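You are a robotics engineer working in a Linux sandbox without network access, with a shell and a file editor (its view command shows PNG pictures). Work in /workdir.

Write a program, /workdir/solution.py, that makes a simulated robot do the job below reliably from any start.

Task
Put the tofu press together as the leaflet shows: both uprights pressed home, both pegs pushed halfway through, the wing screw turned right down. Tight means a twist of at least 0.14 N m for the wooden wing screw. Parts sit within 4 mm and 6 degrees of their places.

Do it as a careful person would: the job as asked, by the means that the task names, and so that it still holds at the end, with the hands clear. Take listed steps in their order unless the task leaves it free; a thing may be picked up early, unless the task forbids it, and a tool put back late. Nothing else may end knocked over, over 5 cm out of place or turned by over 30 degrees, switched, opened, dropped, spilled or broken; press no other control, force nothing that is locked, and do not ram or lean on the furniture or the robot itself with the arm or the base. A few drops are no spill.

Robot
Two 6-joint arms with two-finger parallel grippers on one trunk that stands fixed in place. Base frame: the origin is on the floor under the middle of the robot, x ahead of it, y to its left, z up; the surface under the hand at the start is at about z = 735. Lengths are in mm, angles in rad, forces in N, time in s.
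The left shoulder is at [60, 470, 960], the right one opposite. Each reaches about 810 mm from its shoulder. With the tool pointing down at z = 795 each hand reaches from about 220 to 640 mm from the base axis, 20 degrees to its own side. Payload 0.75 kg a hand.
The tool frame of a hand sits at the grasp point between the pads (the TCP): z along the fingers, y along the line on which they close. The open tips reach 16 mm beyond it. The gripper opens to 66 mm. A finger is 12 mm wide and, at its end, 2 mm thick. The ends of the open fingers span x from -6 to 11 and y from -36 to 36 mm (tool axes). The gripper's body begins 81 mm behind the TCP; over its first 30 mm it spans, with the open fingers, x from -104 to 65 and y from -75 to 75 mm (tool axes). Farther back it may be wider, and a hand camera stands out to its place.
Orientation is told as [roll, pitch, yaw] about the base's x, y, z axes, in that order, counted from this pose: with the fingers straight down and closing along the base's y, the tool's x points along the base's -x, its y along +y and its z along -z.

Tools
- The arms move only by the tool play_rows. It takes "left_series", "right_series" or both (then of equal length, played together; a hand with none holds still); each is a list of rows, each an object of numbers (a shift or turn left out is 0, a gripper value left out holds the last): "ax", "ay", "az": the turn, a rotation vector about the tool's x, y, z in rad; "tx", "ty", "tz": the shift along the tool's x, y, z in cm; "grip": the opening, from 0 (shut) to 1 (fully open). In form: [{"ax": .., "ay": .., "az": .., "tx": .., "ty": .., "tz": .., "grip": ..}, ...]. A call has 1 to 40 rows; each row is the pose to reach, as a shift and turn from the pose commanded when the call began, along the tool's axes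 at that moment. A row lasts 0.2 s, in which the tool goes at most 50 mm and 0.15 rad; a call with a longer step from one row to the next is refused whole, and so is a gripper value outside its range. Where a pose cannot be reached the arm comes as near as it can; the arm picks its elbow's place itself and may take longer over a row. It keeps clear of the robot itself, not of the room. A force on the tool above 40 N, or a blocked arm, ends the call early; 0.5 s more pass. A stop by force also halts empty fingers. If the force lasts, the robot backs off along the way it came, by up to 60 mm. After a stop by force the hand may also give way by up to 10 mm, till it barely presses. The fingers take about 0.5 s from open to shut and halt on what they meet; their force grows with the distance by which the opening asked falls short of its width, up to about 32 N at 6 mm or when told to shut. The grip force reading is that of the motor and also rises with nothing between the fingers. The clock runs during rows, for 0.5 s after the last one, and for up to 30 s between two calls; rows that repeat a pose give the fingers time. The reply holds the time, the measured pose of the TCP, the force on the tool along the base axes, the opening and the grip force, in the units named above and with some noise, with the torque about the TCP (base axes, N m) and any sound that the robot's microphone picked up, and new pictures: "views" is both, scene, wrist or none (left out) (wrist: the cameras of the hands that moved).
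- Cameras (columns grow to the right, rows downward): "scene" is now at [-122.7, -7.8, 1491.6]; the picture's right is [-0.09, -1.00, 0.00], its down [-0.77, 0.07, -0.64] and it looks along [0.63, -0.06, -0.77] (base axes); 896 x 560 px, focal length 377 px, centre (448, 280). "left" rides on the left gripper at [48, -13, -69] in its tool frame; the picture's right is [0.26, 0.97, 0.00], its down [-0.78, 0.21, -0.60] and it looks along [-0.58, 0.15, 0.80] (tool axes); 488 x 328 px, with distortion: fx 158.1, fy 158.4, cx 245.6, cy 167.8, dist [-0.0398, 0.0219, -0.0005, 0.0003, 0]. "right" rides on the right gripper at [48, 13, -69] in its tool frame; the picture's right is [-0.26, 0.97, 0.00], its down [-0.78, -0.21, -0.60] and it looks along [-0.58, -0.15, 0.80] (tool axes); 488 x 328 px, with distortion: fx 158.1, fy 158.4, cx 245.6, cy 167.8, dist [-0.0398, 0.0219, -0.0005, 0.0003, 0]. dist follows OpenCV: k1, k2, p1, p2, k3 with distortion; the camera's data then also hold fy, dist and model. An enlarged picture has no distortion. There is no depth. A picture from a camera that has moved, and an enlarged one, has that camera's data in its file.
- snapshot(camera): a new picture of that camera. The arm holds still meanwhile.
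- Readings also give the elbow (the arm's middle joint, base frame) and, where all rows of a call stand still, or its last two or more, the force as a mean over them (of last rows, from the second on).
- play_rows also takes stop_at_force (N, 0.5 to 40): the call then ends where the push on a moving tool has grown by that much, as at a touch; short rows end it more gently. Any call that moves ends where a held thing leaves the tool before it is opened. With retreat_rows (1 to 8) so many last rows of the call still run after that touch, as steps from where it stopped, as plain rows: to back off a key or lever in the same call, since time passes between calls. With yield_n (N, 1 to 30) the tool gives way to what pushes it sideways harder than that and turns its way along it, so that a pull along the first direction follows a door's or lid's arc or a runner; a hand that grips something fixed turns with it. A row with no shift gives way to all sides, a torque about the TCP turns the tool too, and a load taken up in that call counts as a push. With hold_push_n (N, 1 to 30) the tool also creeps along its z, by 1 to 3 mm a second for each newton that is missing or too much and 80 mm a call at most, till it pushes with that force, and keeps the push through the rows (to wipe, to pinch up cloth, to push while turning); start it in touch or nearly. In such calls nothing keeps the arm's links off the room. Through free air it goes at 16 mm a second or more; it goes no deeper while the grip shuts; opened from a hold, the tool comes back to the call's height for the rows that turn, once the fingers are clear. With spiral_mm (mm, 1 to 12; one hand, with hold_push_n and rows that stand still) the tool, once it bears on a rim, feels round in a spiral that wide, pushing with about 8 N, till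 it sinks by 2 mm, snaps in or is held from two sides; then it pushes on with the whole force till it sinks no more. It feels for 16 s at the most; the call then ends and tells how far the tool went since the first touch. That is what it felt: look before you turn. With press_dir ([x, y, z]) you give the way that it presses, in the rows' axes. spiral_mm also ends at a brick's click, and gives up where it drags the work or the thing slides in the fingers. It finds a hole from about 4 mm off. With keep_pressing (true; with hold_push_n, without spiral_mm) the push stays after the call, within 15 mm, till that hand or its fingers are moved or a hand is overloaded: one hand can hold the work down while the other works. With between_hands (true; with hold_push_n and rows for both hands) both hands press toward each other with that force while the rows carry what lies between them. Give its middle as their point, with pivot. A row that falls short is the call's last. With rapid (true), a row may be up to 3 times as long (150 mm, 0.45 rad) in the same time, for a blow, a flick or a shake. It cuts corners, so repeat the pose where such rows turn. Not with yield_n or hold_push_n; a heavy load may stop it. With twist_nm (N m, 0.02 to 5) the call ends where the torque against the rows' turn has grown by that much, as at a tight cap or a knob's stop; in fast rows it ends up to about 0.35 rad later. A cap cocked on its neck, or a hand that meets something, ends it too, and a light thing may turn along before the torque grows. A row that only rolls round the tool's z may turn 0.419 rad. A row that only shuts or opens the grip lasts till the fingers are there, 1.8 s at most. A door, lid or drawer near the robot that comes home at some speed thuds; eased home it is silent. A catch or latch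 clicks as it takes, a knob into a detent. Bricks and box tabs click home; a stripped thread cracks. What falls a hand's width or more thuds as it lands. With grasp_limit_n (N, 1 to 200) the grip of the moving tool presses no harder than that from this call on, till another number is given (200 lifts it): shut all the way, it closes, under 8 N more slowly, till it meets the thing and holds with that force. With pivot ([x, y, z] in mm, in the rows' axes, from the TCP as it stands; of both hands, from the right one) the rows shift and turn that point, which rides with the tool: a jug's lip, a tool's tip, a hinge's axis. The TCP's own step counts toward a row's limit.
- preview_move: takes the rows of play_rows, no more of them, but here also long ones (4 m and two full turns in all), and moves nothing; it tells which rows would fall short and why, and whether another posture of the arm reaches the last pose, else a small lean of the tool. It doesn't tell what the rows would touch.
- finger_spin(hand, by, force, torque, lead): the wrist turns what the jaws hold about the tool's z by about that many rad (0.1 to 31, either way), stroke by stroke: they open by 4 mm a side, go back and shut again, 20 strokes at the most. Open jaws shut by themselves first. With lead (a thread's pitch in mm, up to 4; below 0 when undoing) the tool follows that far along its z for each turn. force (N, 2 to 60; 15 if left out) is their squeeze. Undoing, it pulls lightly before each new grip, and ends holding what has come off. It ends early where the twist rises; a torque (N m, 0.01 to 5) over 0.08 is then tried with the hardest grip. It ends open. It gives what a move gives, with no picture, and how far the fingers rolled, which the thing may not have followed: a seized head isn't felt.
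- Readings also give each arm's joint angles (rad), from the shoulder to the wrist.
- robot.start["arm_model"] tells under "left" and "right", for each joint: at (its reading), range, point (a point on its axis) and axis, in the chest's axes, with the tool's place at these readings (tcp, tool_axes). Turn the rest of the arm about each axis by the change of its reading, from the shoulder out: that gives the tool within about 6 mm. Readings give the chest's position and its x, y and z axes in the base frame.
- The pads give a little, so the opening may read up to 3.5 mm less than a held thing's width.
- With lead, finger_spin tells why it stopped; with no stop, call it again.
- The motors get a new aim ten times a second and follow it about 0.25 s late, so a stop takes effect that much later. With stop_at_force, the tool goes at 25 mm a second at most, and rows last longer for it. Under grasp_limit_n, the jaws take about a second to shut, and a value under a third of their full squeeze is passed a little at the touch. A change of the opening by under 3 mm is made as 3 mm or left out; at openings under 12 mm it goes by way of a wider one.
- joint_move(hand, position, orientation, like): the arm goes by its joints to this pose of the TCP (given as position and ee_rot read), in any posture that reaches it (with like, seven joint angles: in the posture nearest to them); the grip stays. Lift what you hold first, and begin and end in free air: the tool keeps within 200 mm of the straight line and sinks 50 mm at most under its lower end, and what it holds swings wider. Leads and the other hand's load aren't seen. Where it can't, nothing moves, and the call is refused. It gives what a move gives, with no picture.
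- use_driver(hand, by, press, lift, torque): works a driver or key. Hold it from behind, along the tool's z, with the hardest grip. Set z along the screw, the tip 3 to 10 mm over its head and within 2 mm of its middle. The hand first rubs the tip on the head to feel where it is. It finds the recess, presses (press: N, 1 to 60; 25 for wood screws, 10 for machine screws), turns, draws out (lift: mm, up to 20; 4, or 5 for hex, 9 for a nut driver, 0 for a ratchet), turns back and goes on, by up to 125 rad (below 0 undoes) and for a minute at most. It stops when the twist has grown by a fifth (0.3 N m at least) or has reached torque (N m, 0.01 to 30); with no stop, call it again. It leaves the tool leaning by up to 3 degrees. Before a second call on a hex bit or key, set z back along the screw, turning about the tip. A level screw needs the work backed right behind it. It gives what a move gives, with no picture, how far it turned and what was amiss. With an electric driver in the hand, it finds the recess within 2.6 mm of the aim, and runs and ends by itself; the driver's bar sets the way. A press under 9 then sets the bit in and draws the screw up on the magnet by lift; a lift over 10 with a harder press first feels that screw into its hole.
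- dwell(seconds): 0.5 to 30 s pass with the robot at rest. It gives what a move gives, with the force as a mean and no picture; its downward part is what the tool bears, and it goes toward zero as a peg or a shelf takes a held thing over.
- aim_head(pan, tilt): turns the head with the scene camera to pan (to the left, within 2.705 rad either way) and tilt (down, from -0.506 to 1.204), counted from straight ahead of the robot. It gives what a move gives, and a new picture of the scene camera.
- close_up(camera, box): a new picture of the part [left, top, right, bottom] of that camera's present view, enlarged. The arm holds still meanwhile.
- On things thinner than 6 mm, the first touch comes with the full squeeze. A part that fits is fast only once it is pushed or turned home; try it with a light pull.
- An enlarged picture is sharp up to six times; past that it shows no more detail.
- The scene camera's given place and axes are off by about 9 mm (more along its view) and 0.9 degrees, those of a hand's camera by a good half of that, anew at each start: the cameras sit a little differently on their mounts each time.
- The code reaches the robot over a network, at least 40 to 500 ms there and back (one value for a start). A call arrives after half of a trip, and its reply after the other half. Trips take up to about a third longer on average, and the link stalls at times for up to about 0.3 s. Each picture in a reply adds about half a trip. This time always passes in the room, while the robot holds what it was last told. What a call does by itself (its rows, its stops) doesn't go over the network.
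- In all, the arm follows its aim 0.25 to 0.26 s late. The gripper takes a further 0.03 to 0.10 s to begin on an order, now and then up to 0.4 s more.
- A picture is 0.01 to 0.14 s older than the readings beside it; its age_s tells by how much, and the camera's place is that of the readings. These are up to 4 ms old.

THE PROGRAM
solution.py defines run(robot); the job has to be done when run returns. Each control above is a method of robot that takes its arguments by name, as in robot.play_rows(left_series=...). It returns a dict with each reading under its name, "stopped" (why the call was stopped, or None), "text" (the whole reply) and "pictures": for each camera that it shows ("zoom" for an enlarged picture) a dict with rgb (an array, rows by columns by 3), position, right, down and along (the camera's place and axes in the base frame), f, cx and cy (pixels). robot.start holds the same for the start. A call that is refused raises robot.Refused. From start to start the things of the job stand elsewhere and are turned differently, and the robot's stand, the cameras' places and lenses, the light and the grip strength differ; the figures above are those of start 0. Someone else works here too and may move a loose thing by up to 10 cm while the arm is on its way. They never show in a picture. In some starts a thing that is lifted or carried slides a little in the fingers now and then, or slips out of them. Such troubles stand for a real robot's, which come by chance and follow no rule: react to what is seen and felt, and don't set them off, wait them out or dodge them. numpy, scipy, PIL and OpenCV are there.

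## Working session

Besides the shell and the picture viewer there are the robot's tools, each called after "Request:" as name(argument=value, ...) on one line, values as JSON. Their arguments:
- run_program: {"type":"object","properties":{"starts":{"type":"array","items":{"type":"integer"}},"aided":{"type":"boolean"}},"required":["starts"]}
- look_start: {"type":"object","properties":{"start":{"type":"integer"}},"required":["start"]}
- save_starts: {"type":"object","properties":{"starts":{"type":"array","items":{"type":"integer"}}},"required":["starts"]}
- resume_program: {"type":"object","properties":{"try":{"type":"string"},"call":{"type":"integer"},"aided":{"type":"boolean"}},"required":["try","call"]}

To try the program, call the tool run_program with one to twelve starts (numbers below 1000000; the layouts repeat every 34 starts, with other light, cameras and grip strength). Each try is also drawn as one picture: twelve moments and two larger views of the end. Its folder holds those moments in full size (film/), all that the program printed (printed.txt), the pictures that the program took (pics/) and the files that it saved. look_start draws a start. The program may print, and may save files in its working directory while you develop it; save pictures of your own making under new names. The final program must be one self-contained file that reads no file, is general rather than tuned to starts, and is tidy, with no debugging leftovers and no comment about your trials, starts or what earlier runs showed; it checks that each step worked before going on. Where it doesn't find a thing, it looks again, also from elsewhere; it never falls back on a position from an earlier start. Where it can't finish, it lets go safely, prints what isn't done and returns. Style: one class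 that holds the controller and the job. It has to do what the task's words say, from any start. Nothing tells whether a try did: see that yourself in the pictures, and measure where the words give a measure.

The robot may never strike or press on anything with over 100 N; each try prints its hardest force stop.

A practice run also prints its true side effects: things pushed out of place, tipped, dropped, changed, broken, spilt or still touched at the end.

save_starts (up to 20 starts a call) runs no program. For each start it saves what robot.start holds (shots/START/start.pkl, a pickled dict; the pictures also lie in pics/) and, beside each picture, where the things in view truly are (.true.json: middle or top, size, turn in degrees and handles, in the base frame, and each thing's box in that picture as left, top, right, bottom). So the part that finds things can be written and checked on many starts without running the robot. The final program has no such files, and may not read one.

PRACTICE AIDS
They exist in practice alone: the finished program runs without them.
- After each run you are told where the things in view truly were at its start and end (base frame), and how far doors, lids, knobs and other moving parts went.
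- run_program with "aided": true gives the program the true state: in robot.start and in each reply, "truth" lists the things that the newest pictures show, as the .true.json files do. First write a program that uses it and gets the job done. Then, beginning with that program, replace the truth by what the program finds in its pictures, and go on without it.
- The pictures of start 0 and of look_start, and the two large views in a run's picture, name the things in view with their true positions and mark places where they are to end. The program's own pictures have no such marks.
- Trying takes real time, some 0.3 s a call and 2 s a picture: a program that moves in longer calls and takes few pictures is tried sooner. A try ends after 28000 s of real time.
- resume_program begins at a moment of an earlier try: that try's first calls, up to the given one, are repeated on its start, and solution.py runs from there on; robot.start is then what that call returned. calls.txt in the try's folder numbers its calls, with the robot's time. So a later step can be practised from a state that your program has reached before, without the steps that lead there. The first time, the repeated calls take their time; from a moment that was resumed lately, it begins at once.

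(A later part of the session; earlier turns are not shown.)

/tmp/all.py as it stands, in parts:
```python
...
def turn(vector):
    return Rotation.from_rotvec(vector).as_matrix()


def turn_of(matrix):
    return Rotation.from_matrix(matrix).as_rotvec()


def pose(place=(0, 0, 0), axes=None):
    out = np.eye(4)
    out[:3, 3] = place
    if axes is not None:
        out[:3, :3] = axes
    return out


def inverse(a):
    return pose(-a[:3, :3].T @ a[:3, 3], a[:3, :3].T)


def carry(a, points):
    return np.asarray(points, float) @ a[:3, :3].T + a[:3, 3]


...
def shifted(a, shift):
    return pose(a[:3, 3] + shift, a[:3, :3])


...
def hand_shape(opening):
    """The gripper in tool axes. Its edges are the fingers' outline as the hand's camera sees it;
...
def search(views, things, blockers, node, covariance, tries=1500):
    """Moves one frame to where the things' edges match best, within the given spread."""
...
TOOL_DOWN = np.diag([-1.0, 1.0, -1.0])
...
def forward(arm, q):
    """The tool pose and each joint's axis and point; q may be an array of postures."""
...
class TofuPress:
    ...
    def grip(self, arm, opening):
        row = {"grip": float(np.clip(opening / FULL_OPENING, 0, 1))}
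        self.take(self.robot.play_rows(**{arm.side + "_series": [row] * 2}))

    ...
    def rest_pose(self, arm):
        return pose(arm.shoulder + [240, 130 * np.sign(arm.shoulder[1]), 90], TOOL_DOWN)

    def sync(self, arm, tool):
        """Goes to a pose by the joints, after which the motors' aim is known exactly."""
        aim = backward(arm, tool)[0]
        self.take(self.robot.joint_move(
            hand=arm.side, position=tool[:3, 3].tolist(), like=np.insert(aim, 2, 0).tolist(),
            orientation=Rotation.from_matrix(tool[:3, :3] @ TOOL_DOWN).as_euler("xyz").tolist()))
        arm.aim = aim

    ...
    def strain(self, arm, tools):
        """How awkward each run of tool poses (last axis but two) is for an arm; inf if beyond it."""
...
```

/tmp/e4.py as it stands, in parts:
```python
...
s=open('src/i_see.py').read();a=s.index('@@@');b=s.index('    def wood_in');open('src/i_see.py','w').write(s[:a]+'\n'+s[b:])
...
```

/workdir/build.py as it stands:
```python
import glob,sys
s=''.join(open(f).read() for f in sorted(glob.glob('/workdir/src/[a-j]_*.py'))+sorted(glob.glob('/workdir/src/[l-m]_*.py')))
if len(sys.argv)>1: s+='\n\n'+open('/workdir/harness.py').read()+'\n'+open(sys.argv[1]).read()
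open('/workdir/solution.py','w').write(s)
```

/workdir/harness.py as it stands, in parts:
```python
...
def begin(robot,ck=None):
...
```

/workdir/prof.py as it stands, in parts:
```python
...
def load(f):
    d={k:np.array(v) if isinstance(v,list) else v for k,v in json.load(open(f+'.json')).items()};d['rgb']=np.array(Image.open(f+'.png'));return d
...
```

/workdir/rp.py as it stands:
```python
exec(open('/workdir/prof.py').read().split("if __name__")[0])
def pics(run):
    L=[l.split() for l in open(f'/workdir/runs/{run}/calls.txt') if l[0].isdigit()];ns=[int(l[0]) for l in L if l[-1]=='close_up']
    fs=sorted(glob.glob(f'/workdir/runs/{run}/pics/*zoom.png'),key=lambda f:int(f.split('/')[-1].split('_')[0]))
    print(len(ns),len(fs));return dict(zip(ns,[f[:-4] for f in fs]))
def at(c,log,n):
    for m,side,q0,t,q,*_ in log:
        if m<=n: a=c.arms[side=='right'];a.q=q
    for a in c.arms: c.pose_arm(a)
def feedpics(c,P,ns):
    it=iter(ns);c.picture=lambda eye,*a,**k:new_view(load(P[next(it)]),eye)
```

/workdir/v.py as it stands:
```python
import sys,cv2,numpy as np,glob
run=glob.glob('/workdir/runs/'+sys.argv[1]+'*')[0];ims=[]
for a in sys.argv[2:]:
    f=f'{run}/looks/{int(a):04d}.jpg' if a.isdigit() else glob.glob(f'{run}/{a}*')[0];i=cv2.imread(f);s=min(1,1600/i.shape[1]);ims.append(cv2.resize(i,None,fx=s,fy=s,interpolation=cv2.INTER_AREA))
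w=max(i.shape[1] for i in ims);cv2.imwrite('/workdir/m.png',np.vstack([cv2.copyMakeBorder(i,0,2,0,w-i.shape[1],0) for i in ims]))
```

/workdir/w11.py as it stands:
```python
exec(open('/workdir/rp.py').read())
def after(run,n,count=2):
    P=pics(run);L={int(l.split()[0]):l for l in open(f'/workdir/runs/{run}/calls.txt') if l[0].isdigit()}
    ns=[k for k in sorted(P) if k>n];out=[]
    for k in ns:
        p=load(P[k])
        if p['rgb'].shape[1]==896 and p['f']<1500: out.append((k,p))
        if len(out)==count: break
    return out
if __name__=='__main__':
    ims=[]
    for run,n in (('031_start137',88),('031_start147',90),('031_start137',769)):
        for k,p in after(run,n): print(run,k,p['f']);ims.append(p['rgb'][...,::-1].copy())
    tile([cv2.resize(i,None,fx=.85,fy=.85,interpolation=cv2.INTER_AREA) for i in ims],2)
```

```bash
cd /workdir; export OMP_NUM_THREADS=1 OPENBLAS_NUM_THREADS=1; cat > w22.py <<'E'
exec(open('/workdir/w11.py').read().split("\nif __name__")[0])
np.set_printoptions(precision=2,suppress=True,linewidth=200)
c=ck('032_start175/ck_809.pkl')
for n,side,q0,goal,q,aim,b,a,k,F in c.log:
    if 444<n<640 and np.abs(q-goal).max()>.03:
        arm=c.arms[side=='right'];T,S,P=forward(arm,q);G=forward(arm,goal)[0]
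        lever=carry(T,np.array([(-118,0,-120),(65,0,-90)]))
        if T[2,3]<830: print(n,side[0],'tcp',T[:3,3].round(),'wrist',P[4].round(),'elbow',P[2].round(),'lever',lever[0].round(),'cam',lever[1].round())
rows=[]
for run in sorted(glob.glob('/workdir/runs/03[0-2]_*')):
    f=max(glob.glob(run+'/ck_*.pkl'),key=lambda s:int(s.split('_')[-1][:-4]));c=ck(f[14:])
    for n,side,q0,goal,q,aim,b,a,k,F in c.log:
        arm=c.arms[side=='right'];T,S,P=forward(arm,goal);lever=carry(T,np.array([(-118,0,-120),(65,0,-90)]))
        if P[4][0]<260 and P[4][2]<1010 and not ('175' in run and n>444): rows.append((P[4][0],run[-3:],n,side[0],P[4].round(),lever[0].round(),np.abs(q-goal).max().round(3)))
last=None
for r in sorted(rows,key=lambda r:r[0])[:200]:
    key=(r[1],r[2]//20)
    if key!=last: print(*r[1:])
    last=key
E
python3 w22.py | head -90
```

```text
451 r tcp [243. 140. 797.] wrist [206.  38. 965.] elbow [ 134. -214. 1110.] lever [244. -22. 841.] cam [214. 150. 903.]
452 r tcp [242. 134. 796.] wrist [205.  34. 965.] elbow [ 133. -216. 1114.] lever [243. -28. 842.] cam [213. 145. 902.]
455 r tcp [239. 121. 794.] wrist [204.  26. 965.] elbow [ 132. -220. 1121.] lever [240. -39. 844.] cam [211. 135. 900.]
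456 r tcp [239. 107. 792.] wrist [203.  16. 966.] elbow [ 132. -226. 1130.] lever [239. -53. 847.] cam [210. 123. 898.]
457 r tcp [226.  64. 813.] wrist [192. -18. 992.] elbow [ 123. -253. 1166.] lever [228. -92. 877.] cam [198.  86. 919.]
458 r tcp [217.  40. 825.] wrist [ 183.  -36. 1007.] elbow [ 117. -269. 1183.] lever [ 220. -114.  893.] cam [189.  65. 929.]
469 r tcp [247. 136. 794.] wrist [213.  37. 964.] elbow [ 137. -214. 1109.] lever [246. -25. 840.] cam [221. 148. 901.]
470 r tcp [248. 133. 792.] wrist [215.  36. 964.] elbow [ 138. -215. 1109.] lever [246. -28. 841.] cam [223. 146. 900.]
473 r tcp [247. 126. 791.] wrist [215.  30. 964.] elbow [ 138. -218. 1114.] lever [245. -35. 841.] cam [223. 140. 899.]
474 r tcp [246. 123. 791.] wrist [214.  30. 964.] elbow [ 138. -218. 1115.] lever [244. -37. 842.] cam [222. 139. 898.]
475 r tcp [243. 121. 790.] wrist [212.  29. 964.] elbow [ 137. -219. 1117.] lever [243. -39. 843.] cam [219. 137. 897.]
476 r tcp [244. 115. 789.] wrist [212.  25. 964.] elbow [ 137. -220. 1119.] lever [242. -44. 843.] cam [220. 133. 896.]
488 l tcp [248. 243. 801.] wrist [213. 146. 972.] elbow [ 135.  311. 1210.] lever [257.  83. 852.] cam [216. 255. 907.]
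489 l tcp [245. 248. 802.] wrist [213. 147. 971.] elbow [ 135.  311. 1210.] lever [256.  87. 849.] cam [214. 258. 908.]
492 l tcp [241. 259. 802.] wrist [216. 151. 969.] elbow [ 138.  312. 1210.] lever [257.  96. 844.] cam [213. 264. 910.]
493 l tcp [235. 266. 807.] wrist [216. 153. 971.] elbow [ 137.  314. 1211.] lever [255. 103. 843.] cam [209. 268. 915.]
494 l tcp [223. 274. 828.] wrist [216. 149. 984.] elbow [ 133.  320. 1216.] lever [253. 110. 851.] cam [201. 267. 937.]
504 l tcp [255. 312. 815.] wrist [223. 458. 948.] elbow [ 174.  461. 1244.] lever [184. 322. 967.] cam [269. 420. 835.]
507 l tcp [258. 301. 810.] wrist [225. 446. 943.] elbow [ 181.  453. 1240.] lever [184. 311. 961.] cam [273. 409. 831.]
508 l tcp [261. 298. 809.] wrist [227. 444. 941.] elbow [ 186.  450. 1238.] lever [186. 309. 959.] cam [276. 406. 829.]
511 l tcp [266. 281. 796.] wrist [231. 427. 928.] elbow [ 204.  434. 1227.] lever [190. 292. 946.] cam [281. 389. 817.]
512 l tcp [271. 279. 799.] wrist [234. 426. 929.] elbow [ 204.  434. 1227.] lever [196. 290. 949.] cam [283. 387. 817.]
513 l tcp [275. 278. 801.] wrist [237. 426. 929.] elbow [ 204.  434. 1227.] lever [195. 291. 949.] cam [289. 386. 820.]
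514 l tcp [276. 275. 802.] wrist [238. 424. 929.] elbow [ 204.  433. 1227.] lever [199. 289. 951.] cam [289. 384. 819.]
541 r tcp [248. 150. 795.] wrist [213.  48. 963.] elbow [ 137. -209. 1099.] lever [247. -13. 839.] cam [221. 160. 902.]
542 r tcp [248. 151. 796.] wrist [211.  48. 963.] elbow [ 136. -209. 1099.] lever [248. -12. 839.] cam [220. 160. 903.]
545 r tcp [249. 149. 794.] wrist [214.  47. 963.] elbow [ 138. -209. 1099.] lever [246. -14. 839.] cam [223. 159. 902.]
546 r tcp [248. 141. 794.] wrist [212.  43. 965.] elbow [ 137. -211. 1104.] lever [247. -20. 842.] cam [221. 154. 901.]
547 r tcp [246. 140. 793.] wrist [212.  42. 964.] elbow [ 136. -212. 1105.] lever [244. -22. 841.] cam [220. 152. 900.]
548 r tcp [245. 135. 793.] wrist [210.  40. 965.] elbow [ 136. -213. 1108.] lever [244. -25. 843.] cam [219. 149. 900.]
558 l tcp [260. 272. 810.] wrist [238. 426. 936.] elbow [ 194.  437. 1233.] lever [180. 297. 956.] cam [287. 379. 828.]
561 l tcp [259. 253. 794.] wrist [239. 407. 921.] elbow [ 213.  416. 1219.] lever [181. 278. 941.] cam [286. 360. 812.]
562 l tcp [259. 253. 798.] wrist [239. 406. 925.] elbow [ 206.  418. 1223.] lever [171. 281. 938.] cam [292. 357. 820.]
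565 l tcp [250. 228. 789.] wrist [237. 384. 913.] elbow [ 216.  394. 1212.] lever [166. 262. 931.] cam [286. 332. 807.]
566 l tcp [251. 237. 790.] wrist [235. 391. 916.] elbow [ 214.  401. 1215.] lever [161. 270. 928.] cam [288. 339. 812.]
567 l tcp [251. 235. 790.] wrist [235. 390. 916.] elbow [ 214.  400. 1215.] lever [161. 269. 928.] cam [288. 337. 812.]
568 l tcp [252. 234. 790.] wrist [236. 389. 915.] elbow [ 214.  399. 1214.] lever [163. 268. 929.] cam [289. 337. 811.]
577 r tcp [247. 152. 796.] wrist [210.  51. 965.] elbow [ 136. -207. 1097.] lever [202. 193. 953.] cam [243.  51. 841.]
580 r tcp [250. 158. 797.] wrist [212.  55. 964.] elbow [ 137. -205. 1093.] lever [204. 197. 954.] cam [246.  56. 841.]
581 r tcp [250. 158. 798.] wrist [212.  55. 964.] elbow [ 137. -205. 1093.] lever [203. 197. 954.] cam [246.  56. 841.]
584 r tcp [251. 160. 797.] wrist [214.  57. 965.] elbow [ 137. -204. 1090.] lever [203. 199. 954.] cam [249.  58. 842.]
585 r tcp [253. 157. 798.] wrist [214.  55. 965.] elbow [ 138. -205. 1092.] lever [203. 197. 954.] cam [250.  56. 843.]
586 r tcp [252. 156. 798.] wrist [214.  55. 966.] elbow [ 138. -206. 1093.] lever [202. 196. 953.] cam [250.  55. 843.]
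587 r tcp [252. 152. 798.] wrist [214.  52. 966.] elbow [ 137. -207. 1096.] lever [201. 193. 953.] cam [250.  51. 844.]
598 r tcp [251. 157. 799.] wrist [210.  52. 964.] elbow [ 136. -207. 1096.] lever [203. 194. 956.] cam [246.  55. 841.]
599 r tcp [253. 157. 798.] wrist [212.  52. 963.] elbow [ 136. -207. 1095.] lever [208. 194. 956.] cam [245.  55. 840.]
602 r tcp [253. 159. 799.] wrist [211.  50. 962.] elbow [ 136. -207. 1096.] lever [206. 193. 957.] cam [246.  55. 839.]
603 r tcp [255. 152. 800.] wrist [213.  45. 963.] elbow [ 137. -210. 1101.] lever [208. 187. 958.] cam [248.  49. 841.]
604 r tcp [254. 149. 799.] wrist [212.  43. 963.] elbow [ 137. -211. 1104.] lever [207. 185. 957.] cam [247.  46. 841.]
605 r tcp [251. 147. 798.] wrist [211.  42. 964.] elbow [ 136. -212. 1105.] lever [205. 184. 956.] cam [245.  44. 841.]
628 l tcp [263. 205. 806.] wrist [228. 340. 950.] elbow [ 161.  392. 1238.] lever [286. 371. 823.] cam [223. 219. 909.]
631 l tcp [262. 194. 791.] wrist [230. 328. 936.] elbow [ 174.  374. 1227.] lever [289. 359. 810.] cam [222. 208. 894.]
632 l tcp [264. 195. 791.] wrist [235. 330. 935.] elbow [ 178.  376. 1226.] lever [297. 359. 810.] cam [223. 210. 893.]
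635 l tcp [261. 183. 771.] wrist [235. 316. 918.] elbow [ 189.  356. 1212.] lever [295. 346. 793.] cam [221. 197. 874.]
636 l tcp [263. 183. 772.] wrist [238. 316. 919.] elbow [ 190.  357. 1212.] lever [301. 345. 795.] cam [223. 197. 874.]
637 l tcp [264. 186. 770.] wrist [239. 317. 919.] elbow [ 192.  358. 1212.] lever [299. 349. 793.] cam [226. 199. 873.]
638 l tcp [264. 184. 772.] wrist [238. 316. 920.] elbow [ 190.  358. 1213.] lever [301. 346. 796.] cam [223. 198. 875.]
109 53 r [151. -19. 981.] [ 266.   33. 1047.] 0.009
141 623 r [159.  54. 967.] [ 290.  101. 1000.] 0.004
138 145 l [170.  48. 996.] [ 302.   99. 1009.] 0.006
109 58 r [172. -30. 972.] [ 287.   21. 1040.] 0.004
141 626 r [174.  43. 945.] [302.  94. 981.] 0.009
190 422 l [178. 214. 975.] [227.  99. 908.] 0.025
141 157 l [185.  45. 875.] [286.  45. 975.] 0.008
135 548 r [ 186. -136.  959.] [ 222. -136.  822.] 0.008
106 570 r [ 188. -133.  957.] [ 229. -134.  820.] 0.011
141 629 r [189.  49. 931.] [317. 100. 967.] 0.008
138 198 r [ 190. -104.  883.] [ 287. -109.  987.] 0.008
141 631 r [190.  49. 964.] [ 318.  100. 1000.] 0.015
132 510 l [192.  77. 978.] [201.  76. 836.] 0.01
109 62 r [193. -35. 966.] [ 307.   16. 1034.] 0.006
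190 426 l [194. 218. 956.] [240. 102. 888.] 0.015
132 584 r [ 194. -131.  958.] [ 230. -135.  821.] 0.016
178 557 l [194.  76. 977.] [207.  75. 835.] 0.009
141 1297 l [196.  48. 978.] [206.  46. 836.] 0.008
109 212 l [203. 115. 936.] [273. 132. 813.] 0.008
135 477 l [205.  83. 978.] [210.  83. 836.] 0.007
109 463 r [ 205. -122.  959.] [234.  17. 956.] 0.018
190 430 l [206. 219. 938.] [252. 103. 870.] 0.012
132 514 l [207.  73. 976.] [217.  73. 834.] 0.003
138 844 l [209.  85. 977.] [216.  87. 835.] 0.013
135 551 r [ 209. -136.  951.] [ 245. -136.  813.] 0.003
106 573 r [ 209. -132.  948.] [ 250. -134.  812.] 0.006
178 561 l [211.  74. 978.] [223.  73. 836.] 0.004
141 1301 l [212.  47. 977.] [222.  45. 835.] 0.005
106 310 l [212. 128. 971.] [199. 120. 829.] 0.007
132 518 l [212.  73. 977.] [221.  73. 835.] 0.007
135 825 r [ 214. -133.  960.] [ 249. -132.  822.] 0.009
106 581 r [ 214. -131.  957.] [ 256. -133.  820.] 0.01
178 567 l [215.  74. 978.] [226.  73. 836.] 0.002
```

```bash
cd /workdir; python3 v.py 032_start175 film.png; python3 -c "
import cv2,glob
fs=sorted(glob.glob('/workdir/runs/032_start175/film/*'));print(fs)
"
```

```text
['/workdir/runs/032_start175/film/00_0s.png', '/workdir/runs/032_start175/film/01_39s.png', '/workdir/runs/032_start175/film/02_93s.png', '/workdir/runs/032_start175/film/03_133s.png', '/workdir/runs/032_start175/film/04_210s.png', '/workdir/runs/032_start175/film/05_295s.png', '/workdir/runs/032_start175/film/06_465s.png', '/workdir/runs/032_start175/film/07_647s.png', '/workdir/runs/032_start175/film/08_796s.png', '/workdir/runs/032_start175/film/09_932s.png', '/workdir/runs/032_start175/film/10_1160s.png', '/workdir/runs/032_start175/film/11_1310s.png']
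```

```bash
cd /workdir; cat > x6.py <<'E'
def run(robot):
    c=begin(robot)
    for a in c.arms: c.sync(a,c.rest_pose(a))
    def rows(arm,T):
        ch=inverse(forward(arm,arm.aim)[0])@np.array(T)
        return [dict(zip(("tx","ty","tz","ax","ay","az"),np.r_[k[:3,3]/10,turn_of(k[:3,:3])].tolist())) for k in ch]
    L,R=c.arms
    G=[(R,[1.289,0.861,1.206,-0.084,0.5,2.78]),(R,[1.282,0.946,1.109,-0.067,0.519,2.771]),(R,[1.28,1.029,1.009,-0.06,0.539,2.762]),(L,[1.162,0.426,2.07,-0.436,1.088,0.059]),(L,[1.14,0.464,2.099,-0.468,1.024,0.076]),(L,[1.114,0.502,2.128,-0.5,0.955,0.096])]
    for a in c.arms:
        T=[forward(a,np.array(q))[0] for b,q in G if b is a]
        r=robot.preview_move(**{a.side+'_series':rows(a,T)});print(r['text']);print({k:v for k,v in r.items() if k not in('text','pictures')})
    T=[pose((x,250,760),TOOL_DOWN) for x in range(320,150,-10)]
    print(robot.preview_move(left_series=rows(L,T))['text'])
    c.sync(L,pose((300,250,900),TOOL_DOWN))
    T=[pose((x,250,900),TOOL_DOWN) for x in range(290,100,-10)]
    r=robot.play_rows(left_series=rows(L,T));print(r['text']);print({k:v for k,v in r.items() if k not in('text','pictures')})
    r=robot.play_rows(left_series=[{'tz':0}]*3);print(r['text'])
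    r=robot.play_rows(left_series=[{'tx':-1}]*3);print(r['text'])
E
python3 build.py x6.py
```

```text
(no output)
```

Request:
run_program(starts=[175])

```text
start 175: the program ran to its end; ended at 16 s after 9 calls; force stops 0; side effects: none; picture: runs/033_start175/film.png
truly, at the start (base frame, mm): long mould side middle [575.0, 270.0, 780.0], turned -90.0 degrees; short mould side middle [460.0, 270.0, 777.0], turned -90.0 degrees; locking peg middle [335.0, -230.0, 761.0], turned -90.0 degrees; long mould side middle [520.0, 270.0, 780.0], turned -90.0 degrees; short mould side middle [405.0, 270.0, 777.0], turned -90.0 degrees; locking peg middle [335.0, -285.0, 761.0], turned -90.0 degrees; pressing plate middle [321.0, -95.0, 766.0], turned 52.0 degrees; press beam middle [567.0, -317.0, 759.0], turned 104.0 degrees; press upright middle [328.0, 423.0, 760.0], turned 93.0 degrees; press upright middle [255.0, 233.0, 754.0], turned -180.0 degrees; wooden wing screw middle [466.0, -447.0, 762.0], turned 66.0 degrees; tofu press board middle [440.0, -30.0, 753.0], turned -90.0 degrees; tofu press base middle [490.0, -30.0, 759.0], turned -90.0 degrees
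truly, at the end (base frame, mm): long mould side middle [575.0, 270.0, 780.0], turned -90.0 degrees; short mould side middle [460.0, 270.0, 777.0], turned -90.0 degrees; locking peg middle [335.0, -230.0, 761.0], turned -90.0 degrees; long mould side middle [520.0, 270.0, 780.0], turned -90.0 degrees; short mould side middle [405.0, 270.0, 777.0], turned -90.0 degrees; locking peg middle [335.0, -285.0, 761.0], turned -90.0 degrees; pressing plate middle [321.0, -95.0, 766.0], turned 52.0 degrees; pressure block middle [465.0, -332.0, 775.0], turned -127.0 degrees; press beam middle [567.0, -317.0, 759.0], turned 104.0 degrees; press upright middle [328.0, 423.0, 760.0], turned 93.0 degrees; press upright middle [255.0, 233.0, 754.0], turned -180.0 degrees; wooden wing screw middle [466.0, -447.0, 762.0], turned 66.0 degrees; eight-dot tile middle [167.0, 660.0, 740.0], turned 0.0 degrees; nine-dot tile middle [198.0, 660.0, 740.0], turned 0.0 degrees; seven-dot tile middle [228.0, 660.0, 740.0], turned 0.0 degrees
8.7, -0.6], 'left_wrist_torque': [0.05, 0.12, 0.03], 'left_finger_gap': 66.1, 'left_grasp_force': 0.0, 'left_joint angles': [1.342, -0.26, 0.0, 2.429, 0.005, 0.988, 1.34], 'left_elbow': [56.0, 488.8, 1265.1], 'right_position': [300.4, -599.3, 1045.2], 'right_ee_rot': [0.011, 0.017, -0.002], 'right_wrist_force': [6.6, -2.4, 2.5], 'right_wrist_torque': [0.14, 0.13, -0.06], 'right_finger_gap': 66.1, 'right_grasp_force': 0.0, 'right_joint angles': [-0.494, -0.269, 0.0, 1.908, 0.0, 1.524, -0.494], 'right_elbow': [40.2, -459.2, 1265.1], "left joints allow a turn about the tool's z of": [4.363, -1.571], 'chest position': [0.2, -0.1, 960.1], 'chest axes': [[1.0, 0.0, 0.0], [0.0, 1.0, 0.0], [0.0, 0.0, 1.0]], 'head pan, tilt': [-0.155, 1.005]}
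time_s: 14.5
left_position: [109.9, 250.4, 897.0]
left_ee_rot: [0.012, 0.007, 0.002]
left_wrist_force: [2.3, -7.9, -0.6]
left_mean force: [2.6, -8.33, -1.13]
left_wrist_torque: [-0.08, 0.09, 0.07]
left_finger_gap: 66.1
left_grasp_force: 0.1
left_joint angles: [1.344, -0.262, 0.0, 2.429, 0.005, 0.988, 1.342]
left_elbow: [55.1, 490.0, 1265.2]
right_position: [300.4, -599.3, 1045.1]
right_ee_rot: [0.011, 0.017, -0.002]
right_wrist_force: [6.3, -2.4, 1.8]
right_mean force: [5.87, -2.81, 2.62]
right_wrist_torque: [0.09, 0.17, -0.02]
right_finger_gap: 66.1
right_grasp_force: 0.0
right_joint angles: [-0.494, -0.269, 0.0, 1.908, 0.0, 1.524, -0.494]
right_elbow: [40.2, -459.2, 1265.1]
left joints allow a turn about the tool's z of: [4.363, -1.571]
chest position: [0.2, -0.1, 960.1]
chest axes: [[1.0, 0.0, 0.0], [0.0, 1.0, 0.0], [0.0, 0.0, 1.0]]
head pan, tilt: [-0.155, 1.005]
time_s: 15.6
left_position: [118.2, 252.4, 896.9]
left_ee_rot: [0.01, 0.005, 0.002]
left_wrist_force: [-1.1, 0.9, 1.9]
left_mean force: [-0.81, -0.11, 1.54]
left_wrist_torque: [0.21, 0.12, 0.11]
left_finger_gap: 66.1
left_grasp_force: 0.0
left_joint angles: [1.307, -0.264, 0.0, 2.431, 0.005, 0.986, 1.306]
left_elbow: [55.1, 490.0, 1265.2]
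right_position: [300.3, -599.3, 1045.1]
right_ee_rot: [0.011, 0.017, -0.002]
right_wrist_force: [6.6, -1.3, 1.9]
right_mean force: [5.49, -2.68, 2.18]
right_wrist_torque: [0.12, 0.14, 0.0]
right_finger_gap: 66.1
right_grasp_force: 0.1
right_joint angles: [-0.494, -0.269, 0.0, 1.908, 0.0, 1.524, -0.494]
right_elbow: [40.2, -459.2, 1265.1]
left joints allow a turn about the tool's z of: [4.363, -1.745]
chest position: [0.2, -0.1, 960.1]
chest axes: [[1.0, 0.0, 0.0], [0.0, 1.0, 0.0], [0.0, 0.0, 1.0]]
head pan, tilt: [-0.155, 1.005]
```

```bash
cd /workdir; head -48 runs/033_start175/printed.txt | cut -c1-420
```

```text
left hand would fall short: row 1, 2, 3 (row 1: the arm would meet the robot's body; short by 21.0 mm and 0.07 rad; no clear posture reaches the last pose from here; it does with the tool turned by [-0.052, 0.227, 0.122] rad about the base axes)
{'stopped': None, 'left hand would fall short': "row 1, 2, 3 (row 1: the arm would meet the robot's body; short by 21.0 mm and 0.07 rad; no clear posture reaches the last pose from here; it does with the tool turned by [-0.052, 0.227, 0.122] rad about the base axes)"}
right hand would fall short: row 2, 3 (row 2: the arm would meet the robot's body; short by 23.0 mm and 0.017 rad; no clear posture reaches the last pose from here; it does with the tool turned by [0.14, 0.175, 0.14] rad about the base axes)
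{'stopped': None, 'right hand would fall short': "row 2, 3 (row 2: the arm would meet the robot's body; short by 23.0 mm and 0.017 rad; no clear posture reaches the last pose from here; it does with the tool turned by [0.14, 0.175, 0.14] rad about the base axes)"}
left hand would fall short: row 10, 11, 12, 13, 14, 15, 16, 17 (row 10: the arm would meet the robot's body; short by 5.0 mm and 0.0 rad; no clear posture reaches the last pose from here)
time_s: 13.3
left_position: [110.3, 250.3, 896.6]
left_ee_rot: [0.014, 0.007, 0.002]
left_wrist_force: [2.0, -8.7, -0.6]
left_wrist_torque: [0.05, 0.12, 0.03]
left_finger_gap: 66.1
left_grasp_force: 0.0
left_joint angles: [1.342, -0.26, 0.0, 2.429, 0.005, 0.988, 1.34]
left_elbow: [56.0, 488.8, 1265.1]
right_position: [300.4, -599.3, 1045.2]
right_ee_rot: [0.011, 0.017, -0.002]
right_wrist_force: [6.6, -2.4, 2.5]
right_wrist_torque: [0.14, 0.13, -0.06]
right_finger_gap: 66.1
right_grasp_force: 0.0
right_joint angles: [-0.494, -0.269, 0.0, 1.908, 0.0, 1.524, -0.494]
right_elbow: [40.2, -459.2, 1265.1]
left joints allow a turn about the tool's z of: [4.363, -1.571]
chest position: [0.2, -0.1, 960.1]
chest axes: [[1.0, 0.0, 0.0], [0.0, 1.0, 0.0], [0.0, 0.0, 1.0]]
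head pan, tilt: [-0.155, 1.005]
{'stopped': None, 'time_s': 13.3, 'left_position': [110.3, 250.3, 896.6], 'left_ee_rot': [0.014, 0.007, 0.002], 'left_wrist_force': [2.0, -8.7, -0.6], 'left_wrist_torque': [0.05, 0.12, 0.03], 'left_finger_gap': 66.1, 'left_grasp_force': 0.0, 'left_joint angles': [1.342, -0.26, 0.0, 2.429, 0.005, 0.988, 1.34], 'left_elbow': [56.0, 488.8, 1265.1], 'right_position': [300.4, -599.3, 1045.2], 'right_ee_rot': [0.011, 0.017
time_s: 14.5
left_position: [109.9, 250.4, 897.0]
left_ee_rot: [0.012, 0.007, 0.002]
left_wrist_force: [2.3, -7.9, -0.6]
left_mean force: [2.6, -8.33, -1.13]
left_wrist_torque: [-0.08, 0.09, 0.07]
left_finger_gap: 66.1
left_grasp_force: 0.1
left_joint angles: [1.344, -0.262, 0.0, 2.429, 0.005, 0.988, 1.342]
left_elbow: [55.1, 490.0, 1265.2]
right_position: [300.4, -599.3, 1045.1]
right_ee_rot: [0.011, 0.017, -0.002]
right_wrist_force: [6.3, -2.4, 1.8]
right_mean force: [5.87, -2.81, 2.62]
right_wrist_torque: [0.09, 0.17, -0.02]
right_finger_gap: 66.1
right_grasp_force: 0.0
right_joint angles: [-0.494, -0.269, 0.0, 1.908, 0.0, 1.524, -0.494]
right_elbow: [40.2, -459.2, 1265.1]
left joints allow a turn about the tool's z of: [4.363, -1.571]
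chest position: [0.2, -0.1, 960.1]
```

```bash
cd /workdir; export OMP_NUM_THREADS=1 OPENBLAS_NUM_THREADS=1; cat > w23.py <<'E'
exec(open('/workdir/w11.py').read().split("\nif __name__")[0])
np.set_printoptions(precision=3,suppress=True,linewidth=200)
c=ck('032_start175/ck_809.pkl')
for n,side,q0,goal,q,aim,b,a,k,F in c.log:
    if 760<n<790:
        arm=c.arms[side=='right'];T=forward(arm,q)[0];P=forward(arm,goal)[2];G=forward(arm,goal)[0]
        print(n,side[0],(q-goal),'aim-q',(aim-q),'tcp',G[:3,3].round(),'wrist',P[4].round())
E
python3 w23.py; cat > x6.py <<'E'
import re
def run(robot):
    c=begin(robot)
    for a in c.arms: c.sync(a,c.rest_pose(a))
    def rows(arm,T):
        ch=inverse(forward(arm,arm.aim)[0])@np.array(T)
        return [dict(zip(("tx","ty","tz","ax","ay","az"),np.r_[k[:3,3]/10,turn_of(k[:3,:3])].tolist())) for k in ch]
    rng=np.random.default_rng(0);data=[]
    for arm in c.arms:
        s=np.sign(arm.shoulder[1])
        c.sync(arm,pose((330,250*s,950),TOOL_DOWN))
        for it in range(130):
            if it==100: c.grip(arm,20)
            while True:
                P=pose((rng.uniform(330,400),s*rng.uniform(-150,500),rng.uniform(745,900 if it%2 else 790)),turn(rng.standard_normal(3)*[.6,.45,0])@turn(rng.uniform(-np.pi,np.pi)*Z)@TOOL_DOWN)
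                T=[shifted(P,-X*5*k) for k in range(38)]
                if np.isfinite(c.strain(arm,np.array(T[:20])[None])[0]): break
            T=[pose(80*Z)@P]+T
            try: t=robot.preview_move(**{arm.side+'_series':rows(arm,T)})['text']
            except robot.Refused as e: print(e);continue
            data.append((arm.side,arm.opening,np.array(T),t))
        c.grip(arm,66);c.sync(arm,c.rest_pose(arm))
    pickle.dump(data,open('guard.pkl','wb'))
    R=c.arms[1]
    q=np.array([1.289,0.861,1.206,-0.084,0.5,2.78]);A=pose(90*Z)@forward(R,q)[0]
    c.sync(R,A)
    T=[pose(-10*k*Z)@A for k in range(1,13)]
    r=robot.play_rows(right_series=rows(R,T));print(T[-1][:3,3],{k:v for k,v in r.items() if k not in('text','pictures') and 'left' not in k and 'chest' not in k})
    ch=[dict(zip(("tx","ty","tz"),(A[:3,:3].T@Z*k).tolist())) for k in range(1,11)]
    r=robot.play_rows(right_series=ch);print({k:v for k,v in r.items() if k not in('text','pictures') and 'left' not in k and 'chest' not in k})
E
python3 build.py x6.py
```

```text
761 r [-0.    -0.005  0.    -0.01  -0.004  0.013] aim-q [ 0.005 -0.009 -0.004  0.01   0.002 -0.008] tcp [329. -97. 851.] wrist [ 386. -283.  895.]
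763 l [ 0.026  0.027  0.024  0.028 -0.039  0.013] aim-q [ 0.003 -0.013 -0.004  0.004  0.005 -0.005] tcp [321. -26. 889.] wrist [319. 174. 894.]
767 l [ 0.017  0.017  0.027  0.01  -0.014  0.013] aim-q [ 0.005 -0.011 -0.013  0.007  0.004 -0.004] tcp [320. -47. 888.] wrist [318. 152. 892.]
768 l [0.003 0.016 0.014 0.    0.002 0.004] aim-q [ 0.    -0.025 -0.006  0.003 -0.002 -0.001] tcp [320. -47. 888.] wrist [318. 152. 892.]
772 l [ 0.017  0.004  0.015  0.025 -0.033  0.025] aim-q [-0.001 -0.01  -0.012  0.002  0.005 -0.002] tcp [320. -69. 888.] wrist [319. 131. 892.]
773 l [ 0.001  0.003 -0.001 -0.002  0.    -0.002] aim-q [-0.002 -0.02  -0.002  0.003  0.001  0.002] tcp [321. -69. 888.] wrist [319. 130. 892.]
774 l [ 0.002  0.002  0.012  0.019 -0.018  0.015] aim-q [-0.001 -0.021 -0.006  0.005  0.006 -0.   ] tcp [321. -69. 888.] wrist [319. 130. 892.]
775 l [ 0.002  0.001  0.001  0.001 -0.004 -0.001] aim-q [-0.002 -0.02  -0.006 -0.     0.005 -0.   ] tcp [321. -69. 888.] wrist [319. 130. 892.]
778 r [ 0.002 -0.002 -0.002 -0.004 -0.007  0.015] aim-q [ 0.001 -0.019  0.     0.003  0.006 -0.008] tcp [ 345. -137.  862.] wrist [ 403. -323.  906.]
779 r [ 0.001  0.005 -0.005  0.     0.    -0.   ] aim-q [ 0.001 -0.02  -0.     0.     0.001  0.003] tcp [ 300. -600. 1050.] wrist [ 300. -600. 1250.]
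782 l [ 0.004  0.003  0.006  0.011 -0.021  0.007] aim-q [-0.    -0.01  -0.006 -0.001  0.011  0.002] tcp [374.  82. 874.] wrist [307. 270. 876.]
785 l [ 0.005  0.002 -0.003 -0.007 -0.029  0.015] aim-q [-0.007 -0.011 -0.003  0.008  0.006  0.003] tcp [389.  82. 874.] wrist [323. 271. 878.]
786 l [0.002 0.    0.016 0.015 0.    0.004] aim-q [-0.006 -0.017 -0.009  0.006  0.004 -0.006] tcp [389.  82. 874.] wrist [323. 271. 877.]
789 l [ 0.01   0.003  0.002 -0.005 -0.018  0.015] aim-q [-0.016 -0.014 -0.011  0.007 -0.001 -0.001] tcp [393.  82. 874.] wrist [327. 270. 878.]
```

Request:
run_program(starts=[175])

```text
start 175: the program ran to its end; ended at 42 s after 273 calls; force stops 0; side effects: none; picture: runs/034_start175/film.png
truly, at the start (base frame, mm): long mould side middle [575.0, 270.0, 780.0], turned -90.0 degrees; short mould side middle [460.0, 270.0, 777.0], turned -90.0 degrees; locking peg middle [335.0, -230.0, 761.0], turned -90.0 degrees; long mould side middle [520.0, 270.0, 780.0], turned -90.0 degrees; short mould side middle [405.0, 270.0, 777.0], turned -90.0 degrees; locking peg middle [335.0, -285.0, 761.0], turned -90.0 degrees; pressing plate middle [321.0, -95.0, 766.0], turned 52.0 degrees; press beam middle [567.0, -317.0, 759.0], turned 104.0 degrees; press upright middle [328.0, 423.0, 760.0], turned 93.0 degrees; press upright middle [255.0, 233.0, 754.0], turned -180.0 degrees; wooden wing screw middle [466.0, -447.0, 762.0], turned 66.0 degrees; tofu press board middle [440.0, -30.0, 753.0], turned -90.0 degrees; tofu press base middle [490.0, -30.0, 759.0], turned -90.0 degrees
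truly, at the end (base frame, mm): long mould side middle [575.0, 270.0, 780.0], turned -90.0 degrees; short mould side middle [460.0, 270.0, 777.0], turned -90.0 degrees; locking peg middle [335.0, -230.0, 761.0], turned -90.0 degrees; long mould side middle [520.0, 270.0, 780.0], turned -90.0 degrees; short mould side middle [405.0, 270.0, 777.0], turned -90.0 degrees; locking peg middle [335.0, -285.0, 761.0], turned -90.0 degrees; pressing plate middle [321.0, -95.0, 766.0], turned 52.0 degrees; pressure block middle [465.0, -332.0, 775.0], turned -127.0 degrees; press beam middle [567.0, -317.0, 759.0], turned 104.0 degrees; press upright middle [328.0, 423.0, 760.0], turned 93.0 degrees; press upright middle [255.0, 233.0, 754.0], turned -180.0 degrees; wooden wing screw middle [466.0, -447.0, 762.0], turned 66.0 degrees; tofu press board middle [440.0, -30.0, 753.0], turned -90.0 degrees; five-dot tile middle [289.0, 660.0, 740.0], turned 0.0 degrees; one-bamboo tile middle [320.0, 660.0, 740.0], turned 0.0 degrees; six-dot tile middle [258.0, 660.0, 740.0], turned -1.0 degrees
[245.4 141.4 770.1] {'stopped': None, 'time_s': 39.4, 'right_position': [247.0, 139.1, 799.0], 'right_ee_rot': [0.291, 0.496, -1.356], 'right_wrist_force': [1.4, 3.5, 3.7], 'right_wrist_torque': [-0.25, 0.18, -0.03], 'right_finger_gap': 65.8, 'right_grasp_force': 0.1, 'right_joint angles': [1.283, 0.859, 0.0, 1.211, -0.068, 0.503, 2.765], 'right_elbow': [135.1, -214.8, 1111.1], 'right hand out of reach, approached as far as the arm can': "row 9 (row 9: the arm would meet the robot's body; short by 4.0 mm and 0.0 rad)", "right joints allow a turn about the tool's z of": [0.0, 0.0], 'head pan, tilt': [-0.155, 1.005]}
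{'stopped': None, 'time_s': 41.9, 'right_position': [244.3, 133.8, 871.2], 'right_ee_rot': [0.271, 0.454, -1.37], 'right_wrist_force': [0.7, 0.1, -6.6], 'right_wrist_torque': [0.22, -0.12, 0.03], 'right_finger_gap': 66.1, 'right_grasp_force': 0.0, 'right_joint angles': [1.288, 0.747, 0.0, 1.148, -0.061, 0.724, 2.754], 'right_elbow': [129.0, -232.0, 1140.1], "right joints allow a turn about the tool's z of": [0.175, -5.76], 'head pan, tilt': [-0.155, 1.005]}
```

```bash
cd /workdir; export OMP_NUM_THREADS=1 OPENBLAS_NUM_THREADS=1; cat > w24.py <<'E'
exec(open('/workdir/w11.py').read().split("\nif __name__")[0])
import re
np.set_printoptions(precision=1,suppress=True,linewidth=200)
D=pickle.load(open('/workdir/runs/034_start175/guard.pkl','rb'));c=ck('032_start175/ck_34.pkl')
B=[];OK=[];why={}
for side,op,T,t in D:
    m=re.search(r'\(row (\d+): ([^;]*); short by ([\d.]+)',t)
    if not m: OK.append((side,op,T[-1]));why['ok']=why.get('ok',0)+1;continue
    why[m[2]]=why.get(m[2],0)+1;k=int(m[1])-1
    if "robot's body" in m[2] and k>1: B.append((side,op,shifted(T[k],X*min(float(m[3]),5))))
    elif k>1: OK.append((side,op,T[k-1]))
print(why,len(B))
if __name__=='__main__':
  for side,op,T in sorted(B,key=lambda b:b[2][2,3])[::3]:
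    arm=c.arms[side=='right'];W=T[:3,3]-200*T[:3,2];b=hand_shape(round(op)).balls;P=carry(T,b[:,:3])
    low=P[:,2]-b[:,3]<800
    print(side[0],round(op),'tcp',T[:3,3].round(),'z',T[:3,2],'y',T[:3,1],'wrist',W.round())
E
python3 w24.py
```

```text
{"the arm would meet the robot's body": 186, 'ok': 39, 'joint 6 at its end (1 is at the shoulder)': 33, 'joint 4 at its end (1 is at the shoulder)': 2} 184
r 66 tcp [250. -98. 745.] z [ 0.1  0.2 -1. ] y [-0.5  0.9  0.1] wrist [ 227. -128.  942.]
r 20 tcp [ 193. -136.  746.] z [-0.5  0.6 -0.6] y [0.2 0.8 0.6] wrist [ 287. -260.  871.]
l 66 tcp [278. 394. 747.] z [ 0.3  0.5 -0.8] y [ 0.9 -0.3  0.1] wrist [226. 298. 915.]
r 66 tcp [ 225. -178.  748.] z [-0.1 -0.3 -0.9] y [ 0.4  0.9 -0.3] wrist [ 241. -114.  936.]
r 66 tcp [ 330. -444.  749.] z [ 0.6  0.3 -0.7] y [ 0.4 -0.9 -0.1] wrist [ 209. -511.  893.]
l 66 tcp [217. 190. 749.] z [-0.4 -0.7 -0.6] y [-0.9  0.1  0.5] wrist [301. 326. 869.]
l 66 tcp [277. 468. 750.] z [ 0.3  0.4 -0.9] y [ 0.9 -0.2  0.2] wrist [218. 382. 921.]
r 66 tcp [ 229. -333.  751.] z [-0.2  0.  -1. ] y [ 0.7  0.7 -0.1] wrist [ 259. -334.  948.]
l 20 tcp [194. 241. 752.] z [-0.5  0.2 -0.8] y [-0.7 -0.7  0.2] wrist [293. 198. 920.]
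r 20 tcp [215. -33. 752.] z [-0.2  0.6 -0.7] y [-0.5  0.5  0.7] wrist [ 264. -161.  897.]
r 66 tcp [ 280. -321.  753.] z [ 0.1  0.3 -0.9] y [ 0.6 -0.8 -0.2] wrist [ 267. -383.  943.]
r 66 tcp [ 243. -189.  754.] z [-0.1  0.7 -0.7] y [-1.  -0.   0.2] wrist [ 269. -328.  896.]
l 66 tcp [217. 152. 755.] z [-0.4  0.1 -0.9] y [-0.9 -0.4  0.3] wrist [295. 141. 939.]
l 66 tcp [244.  18. 756.] z [-0.  -0.2 -1. ] y [ 0.8 -0.6  0.1] wrist [248.  63. 951.]
l 20 tcp [377. -50. 757.] z [ 0.9 -0.3 -0.4] y [0.5 0.3 0.8] wrist [200.   5. 832.]
r 66 tcp [ 234. -339.  758.] z [-0.2 -0.5 -0.8] y [ 1.  -0.1 -0.2] wrist [ 278. -233.  922.]
r 66 tcp [ 212. -432.  759.] z [-0.8 -0.3 -0.6] y [-0.6  0.7  0.4] wrist [ 362. -362.  871.]
r 66 tcp [ 216. -480.  760.] z [-0.5  0.5 -0.7] y [ 0.9  0.1 -0.5] wrist [ 307. -579.  908.]
r 66 tcp [ 252. -428.  760.] z [-0.  -0.5 -0.9] y [-0.8 -0.5  0.3] wrist [ 258. -325.  932.]
l 66 tcp [269. 459. 762.] z [ 0.   0.3 -0.9] y [ 0.3 -0.9 -0.3] wrist [268. 392. 951.]
l 66 tcp [261.  40. 763.] z [ 0.2 -0.4 -0.9] y [ 0.2  0.9 -0.3] wrist [211. 111. 943.]
l 66 tcp [230. 224. 764.] z [-0.2 -0.  -1. ] y [ 1.  -0.2 -0.2] wrist [267. 228. 961.]
l 66 tcp [216. 188. 766.] z [-0.5 -0.1 -0.9] y [-0.8  0.4  0.4] wrist [309. 206. 942.]
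r 66 tcp [ 239. -449.  767.] z [-0.1 -0.3 -0.9] y [-0.8  0.6 -0.1] wrist [ 260. -386.  956.]
r 20 tcp [ 197. -191.  769.] z [-0.6  0.1 -0.8] y [-0.5  0.8  0.4] wrist [ 311. -214.  931.]
l 66 tcp [232. 363. 770.] z [-0.2 -0.8 -0.6] y [-1.   0.3  0.1] wrist [281. 518. 886.]
l 66 tcp [237. 398. 771.] z [-0.1  0.1 -1. ] y [ 0.7  0.7 -0. ] wrist [252. 387. 970.]
r 66 tcp [285.  78. 772.] z [ 0.5  0.2 -0.8] y [-0.6  0.7 -0.3] wrist [177.  40. 935.]
r 66 tcp [ 249. -384.  773.] z [ 0.2 -0.2 -0.9] y [ 0.4  0.9 -0.1] wrist [ 200. -342.  962.]
r 66 tcp [ 280. -445.  774.] z [ 0.  -0.2 -1. ] y [-0.1 -1.   0.2] wrist [ 271. -399.  969.]
l 66 tcp [248. 264. 775.] z [ 0.1 -0.2 -1. ] y [0.9 0.3 0. ] wrist [225. 311. 969.]
l 66 tcp [218. 273. 776.] z [ 0.1 -0.1 -1. ] y [-0.2  1.  -0.1] wrist [204. 298. 974.]
r 66 tcp [ 263. -330.  777.] z [ 0.2 -0.  -1. ] y [-1.   0.2 -0.2] wrist [ 226. -322.  973.]
l 66 tcp [236. -67. 778.] z [ 0.2 -0.2 -1. ] y [-0.4  0.9 -0.2] wrist [195. -36. 971.]
l 66 tcp [266.   1. 779.] z [ 0.3  0.1 -1. ] y [0.8 0.6 0.3] wrist [208. -14. 970.]
r 20 tcp [ 254. -394.  780.] z [-0.1 -0.6 -0.8] y [-0.6 -0.6  0.5] wrist [ 276. -284.  945.]
l 66 tcp [335. 294. 781.] z [ 0.5 -0.2 -0.9] y [ 0.1 -1.   0.2] wrist [236. 325. 952.]
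l 66 tcp [283.  72. 782.] z [ 0.4 -0.2 -0.9] y [0.9 0.1 0.4] wrist [207. 118. 961.]
l 66 tcp [246. 173. 783.] z [ 0.1  0.2 -1. ] y [1.  0.1 0.2] wrist [218. 130. 976.]
l 20 tcp [207. 435. 784.] z [-0.3 -0.9 -0.2] y [-0.1  0.3 -0.9] wrist [276. 616. 834.]
l 20 tcp [280. 472. 785.] z [ 0.3 -0.3 -0.9] y [-0.8 -0.7 -0. ] wrist [227. 532. 968.]
l 20 tcp [200. 310. 786.] z [-0.7 -0.2 -0.7] y [ 0.3  0.8 -0.5] wrist [332. 352. 929.]
r 66 tcp [ 217. -279.  786.] z [-0.4  0.4 -0.8] y [-0.9 -0.3  0.3] wrist [ 299. -366.  946.]
l 66 tcp [227. 251. 787.] z [-0.2  0.1 -1. ] y [-0.8 -0.6  0.1] wrist [270. 233. 982.]
r 66 tcp [ 224. -320.  789.] z [-0.2  0.3 -0.9] y [-0.9  0.4  0.3] wrist [ 270. -385.  973.]
l 66 tcp [245. 306. 791.] z [ 0.2 -0.1 -1. ] y [0.6 0.8 0. ] wrist [198. 332. 983.]
r 66 tcp [ 281. -274.  797.] z [-0.  -0.9 -0.5] y [-0.1 -0.5  0.9] wrist [ 290. -103.  901.]
r 66 tcp [ 228. -310.  801.] z [-0.1 -0.5 -0.8] y [-1.   0.2  0. ] wrist [ 256. -203.  968.]
l 66 tcp [257.  26. 803.] z [ 0.3 -0.1 -0.9] y [0.9 0.3 0.3] wrist [190.  49. 990.]
l 66 tcp [206.  70. 806.] z [-0.6 -0.2 -0.8] y [ 0.5 -0.9 -0.2] wrist [327. 104. 961.]
r 66 tcp [ 229. -204.  810.] z [ 0.1  0.8 -0.5] y [0.4 0.5 0.8] wrist [ 218. -371.  920.]
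r 66 tcp [ 260. -287.  814.] z [ 0.5  0.1 -0.9] y [-0.8  0.4 -0.4] wrist [ 163. -301.  989.]
r 66 tcp [209.  45. 818.] z [ 0.3  0.3 -0.9] y [ 0.  -1.  -0.3] wrist [ 157.   -7. 1004.]
l 66 tcp [250. 219. 823.] z [ 0.5  0.  -0.9] y [ 0.6 -0.7  0.3] wrist [151. 219. 997.]
l 66 tcp [243.  37. 836.] z [ 0.4 -0.3 -0.8] y [0.9 0.3 0.3] wrist [ 155.  102. 1004.]
r 66 tcp [213.  57. 839.] z [ 0.2  0.1 -1. ] y [-0.6  0.8 -0.1] wrist [ 169.   41. 1034.]
r 66 tcp [ 215. -214.  841.] z [-0.2  0.7 -0.7] y [-1.  -0.   0.2] wrist [ 250. -358.  976.]
r 66 tcp [ 219. -105.  842.] z [ 0.1 -0.3 -0.9] y [-0.8  0.5 -0.3] wrist [ 194.  -47. 1032.]
l 66 tcp [189. 482. 849.] z [-0.5 -0.1 -0.9] y [ 0.1  1.  -0.2] wrist [ 282.  499. 1025.]
r 20 tcp [ 177. -385.  871.] z [ 0.3 -0.2 -0.9] y [0.6 0.8 0. ] wrist [ 115. -342. 1057.]
l 66 tcp [208. 431. 878.] z [-0.  -0.2 -1. ] y [-1.   0.2 -0. ] wrist [ 211.  468. 1075.]
r 66 tcp [ 184. -397.  885.] z [ 0.1 -0.2 -1. ] y [-0.4 -0.9  0.1] wrist [ 158. -365. 1081.]
```

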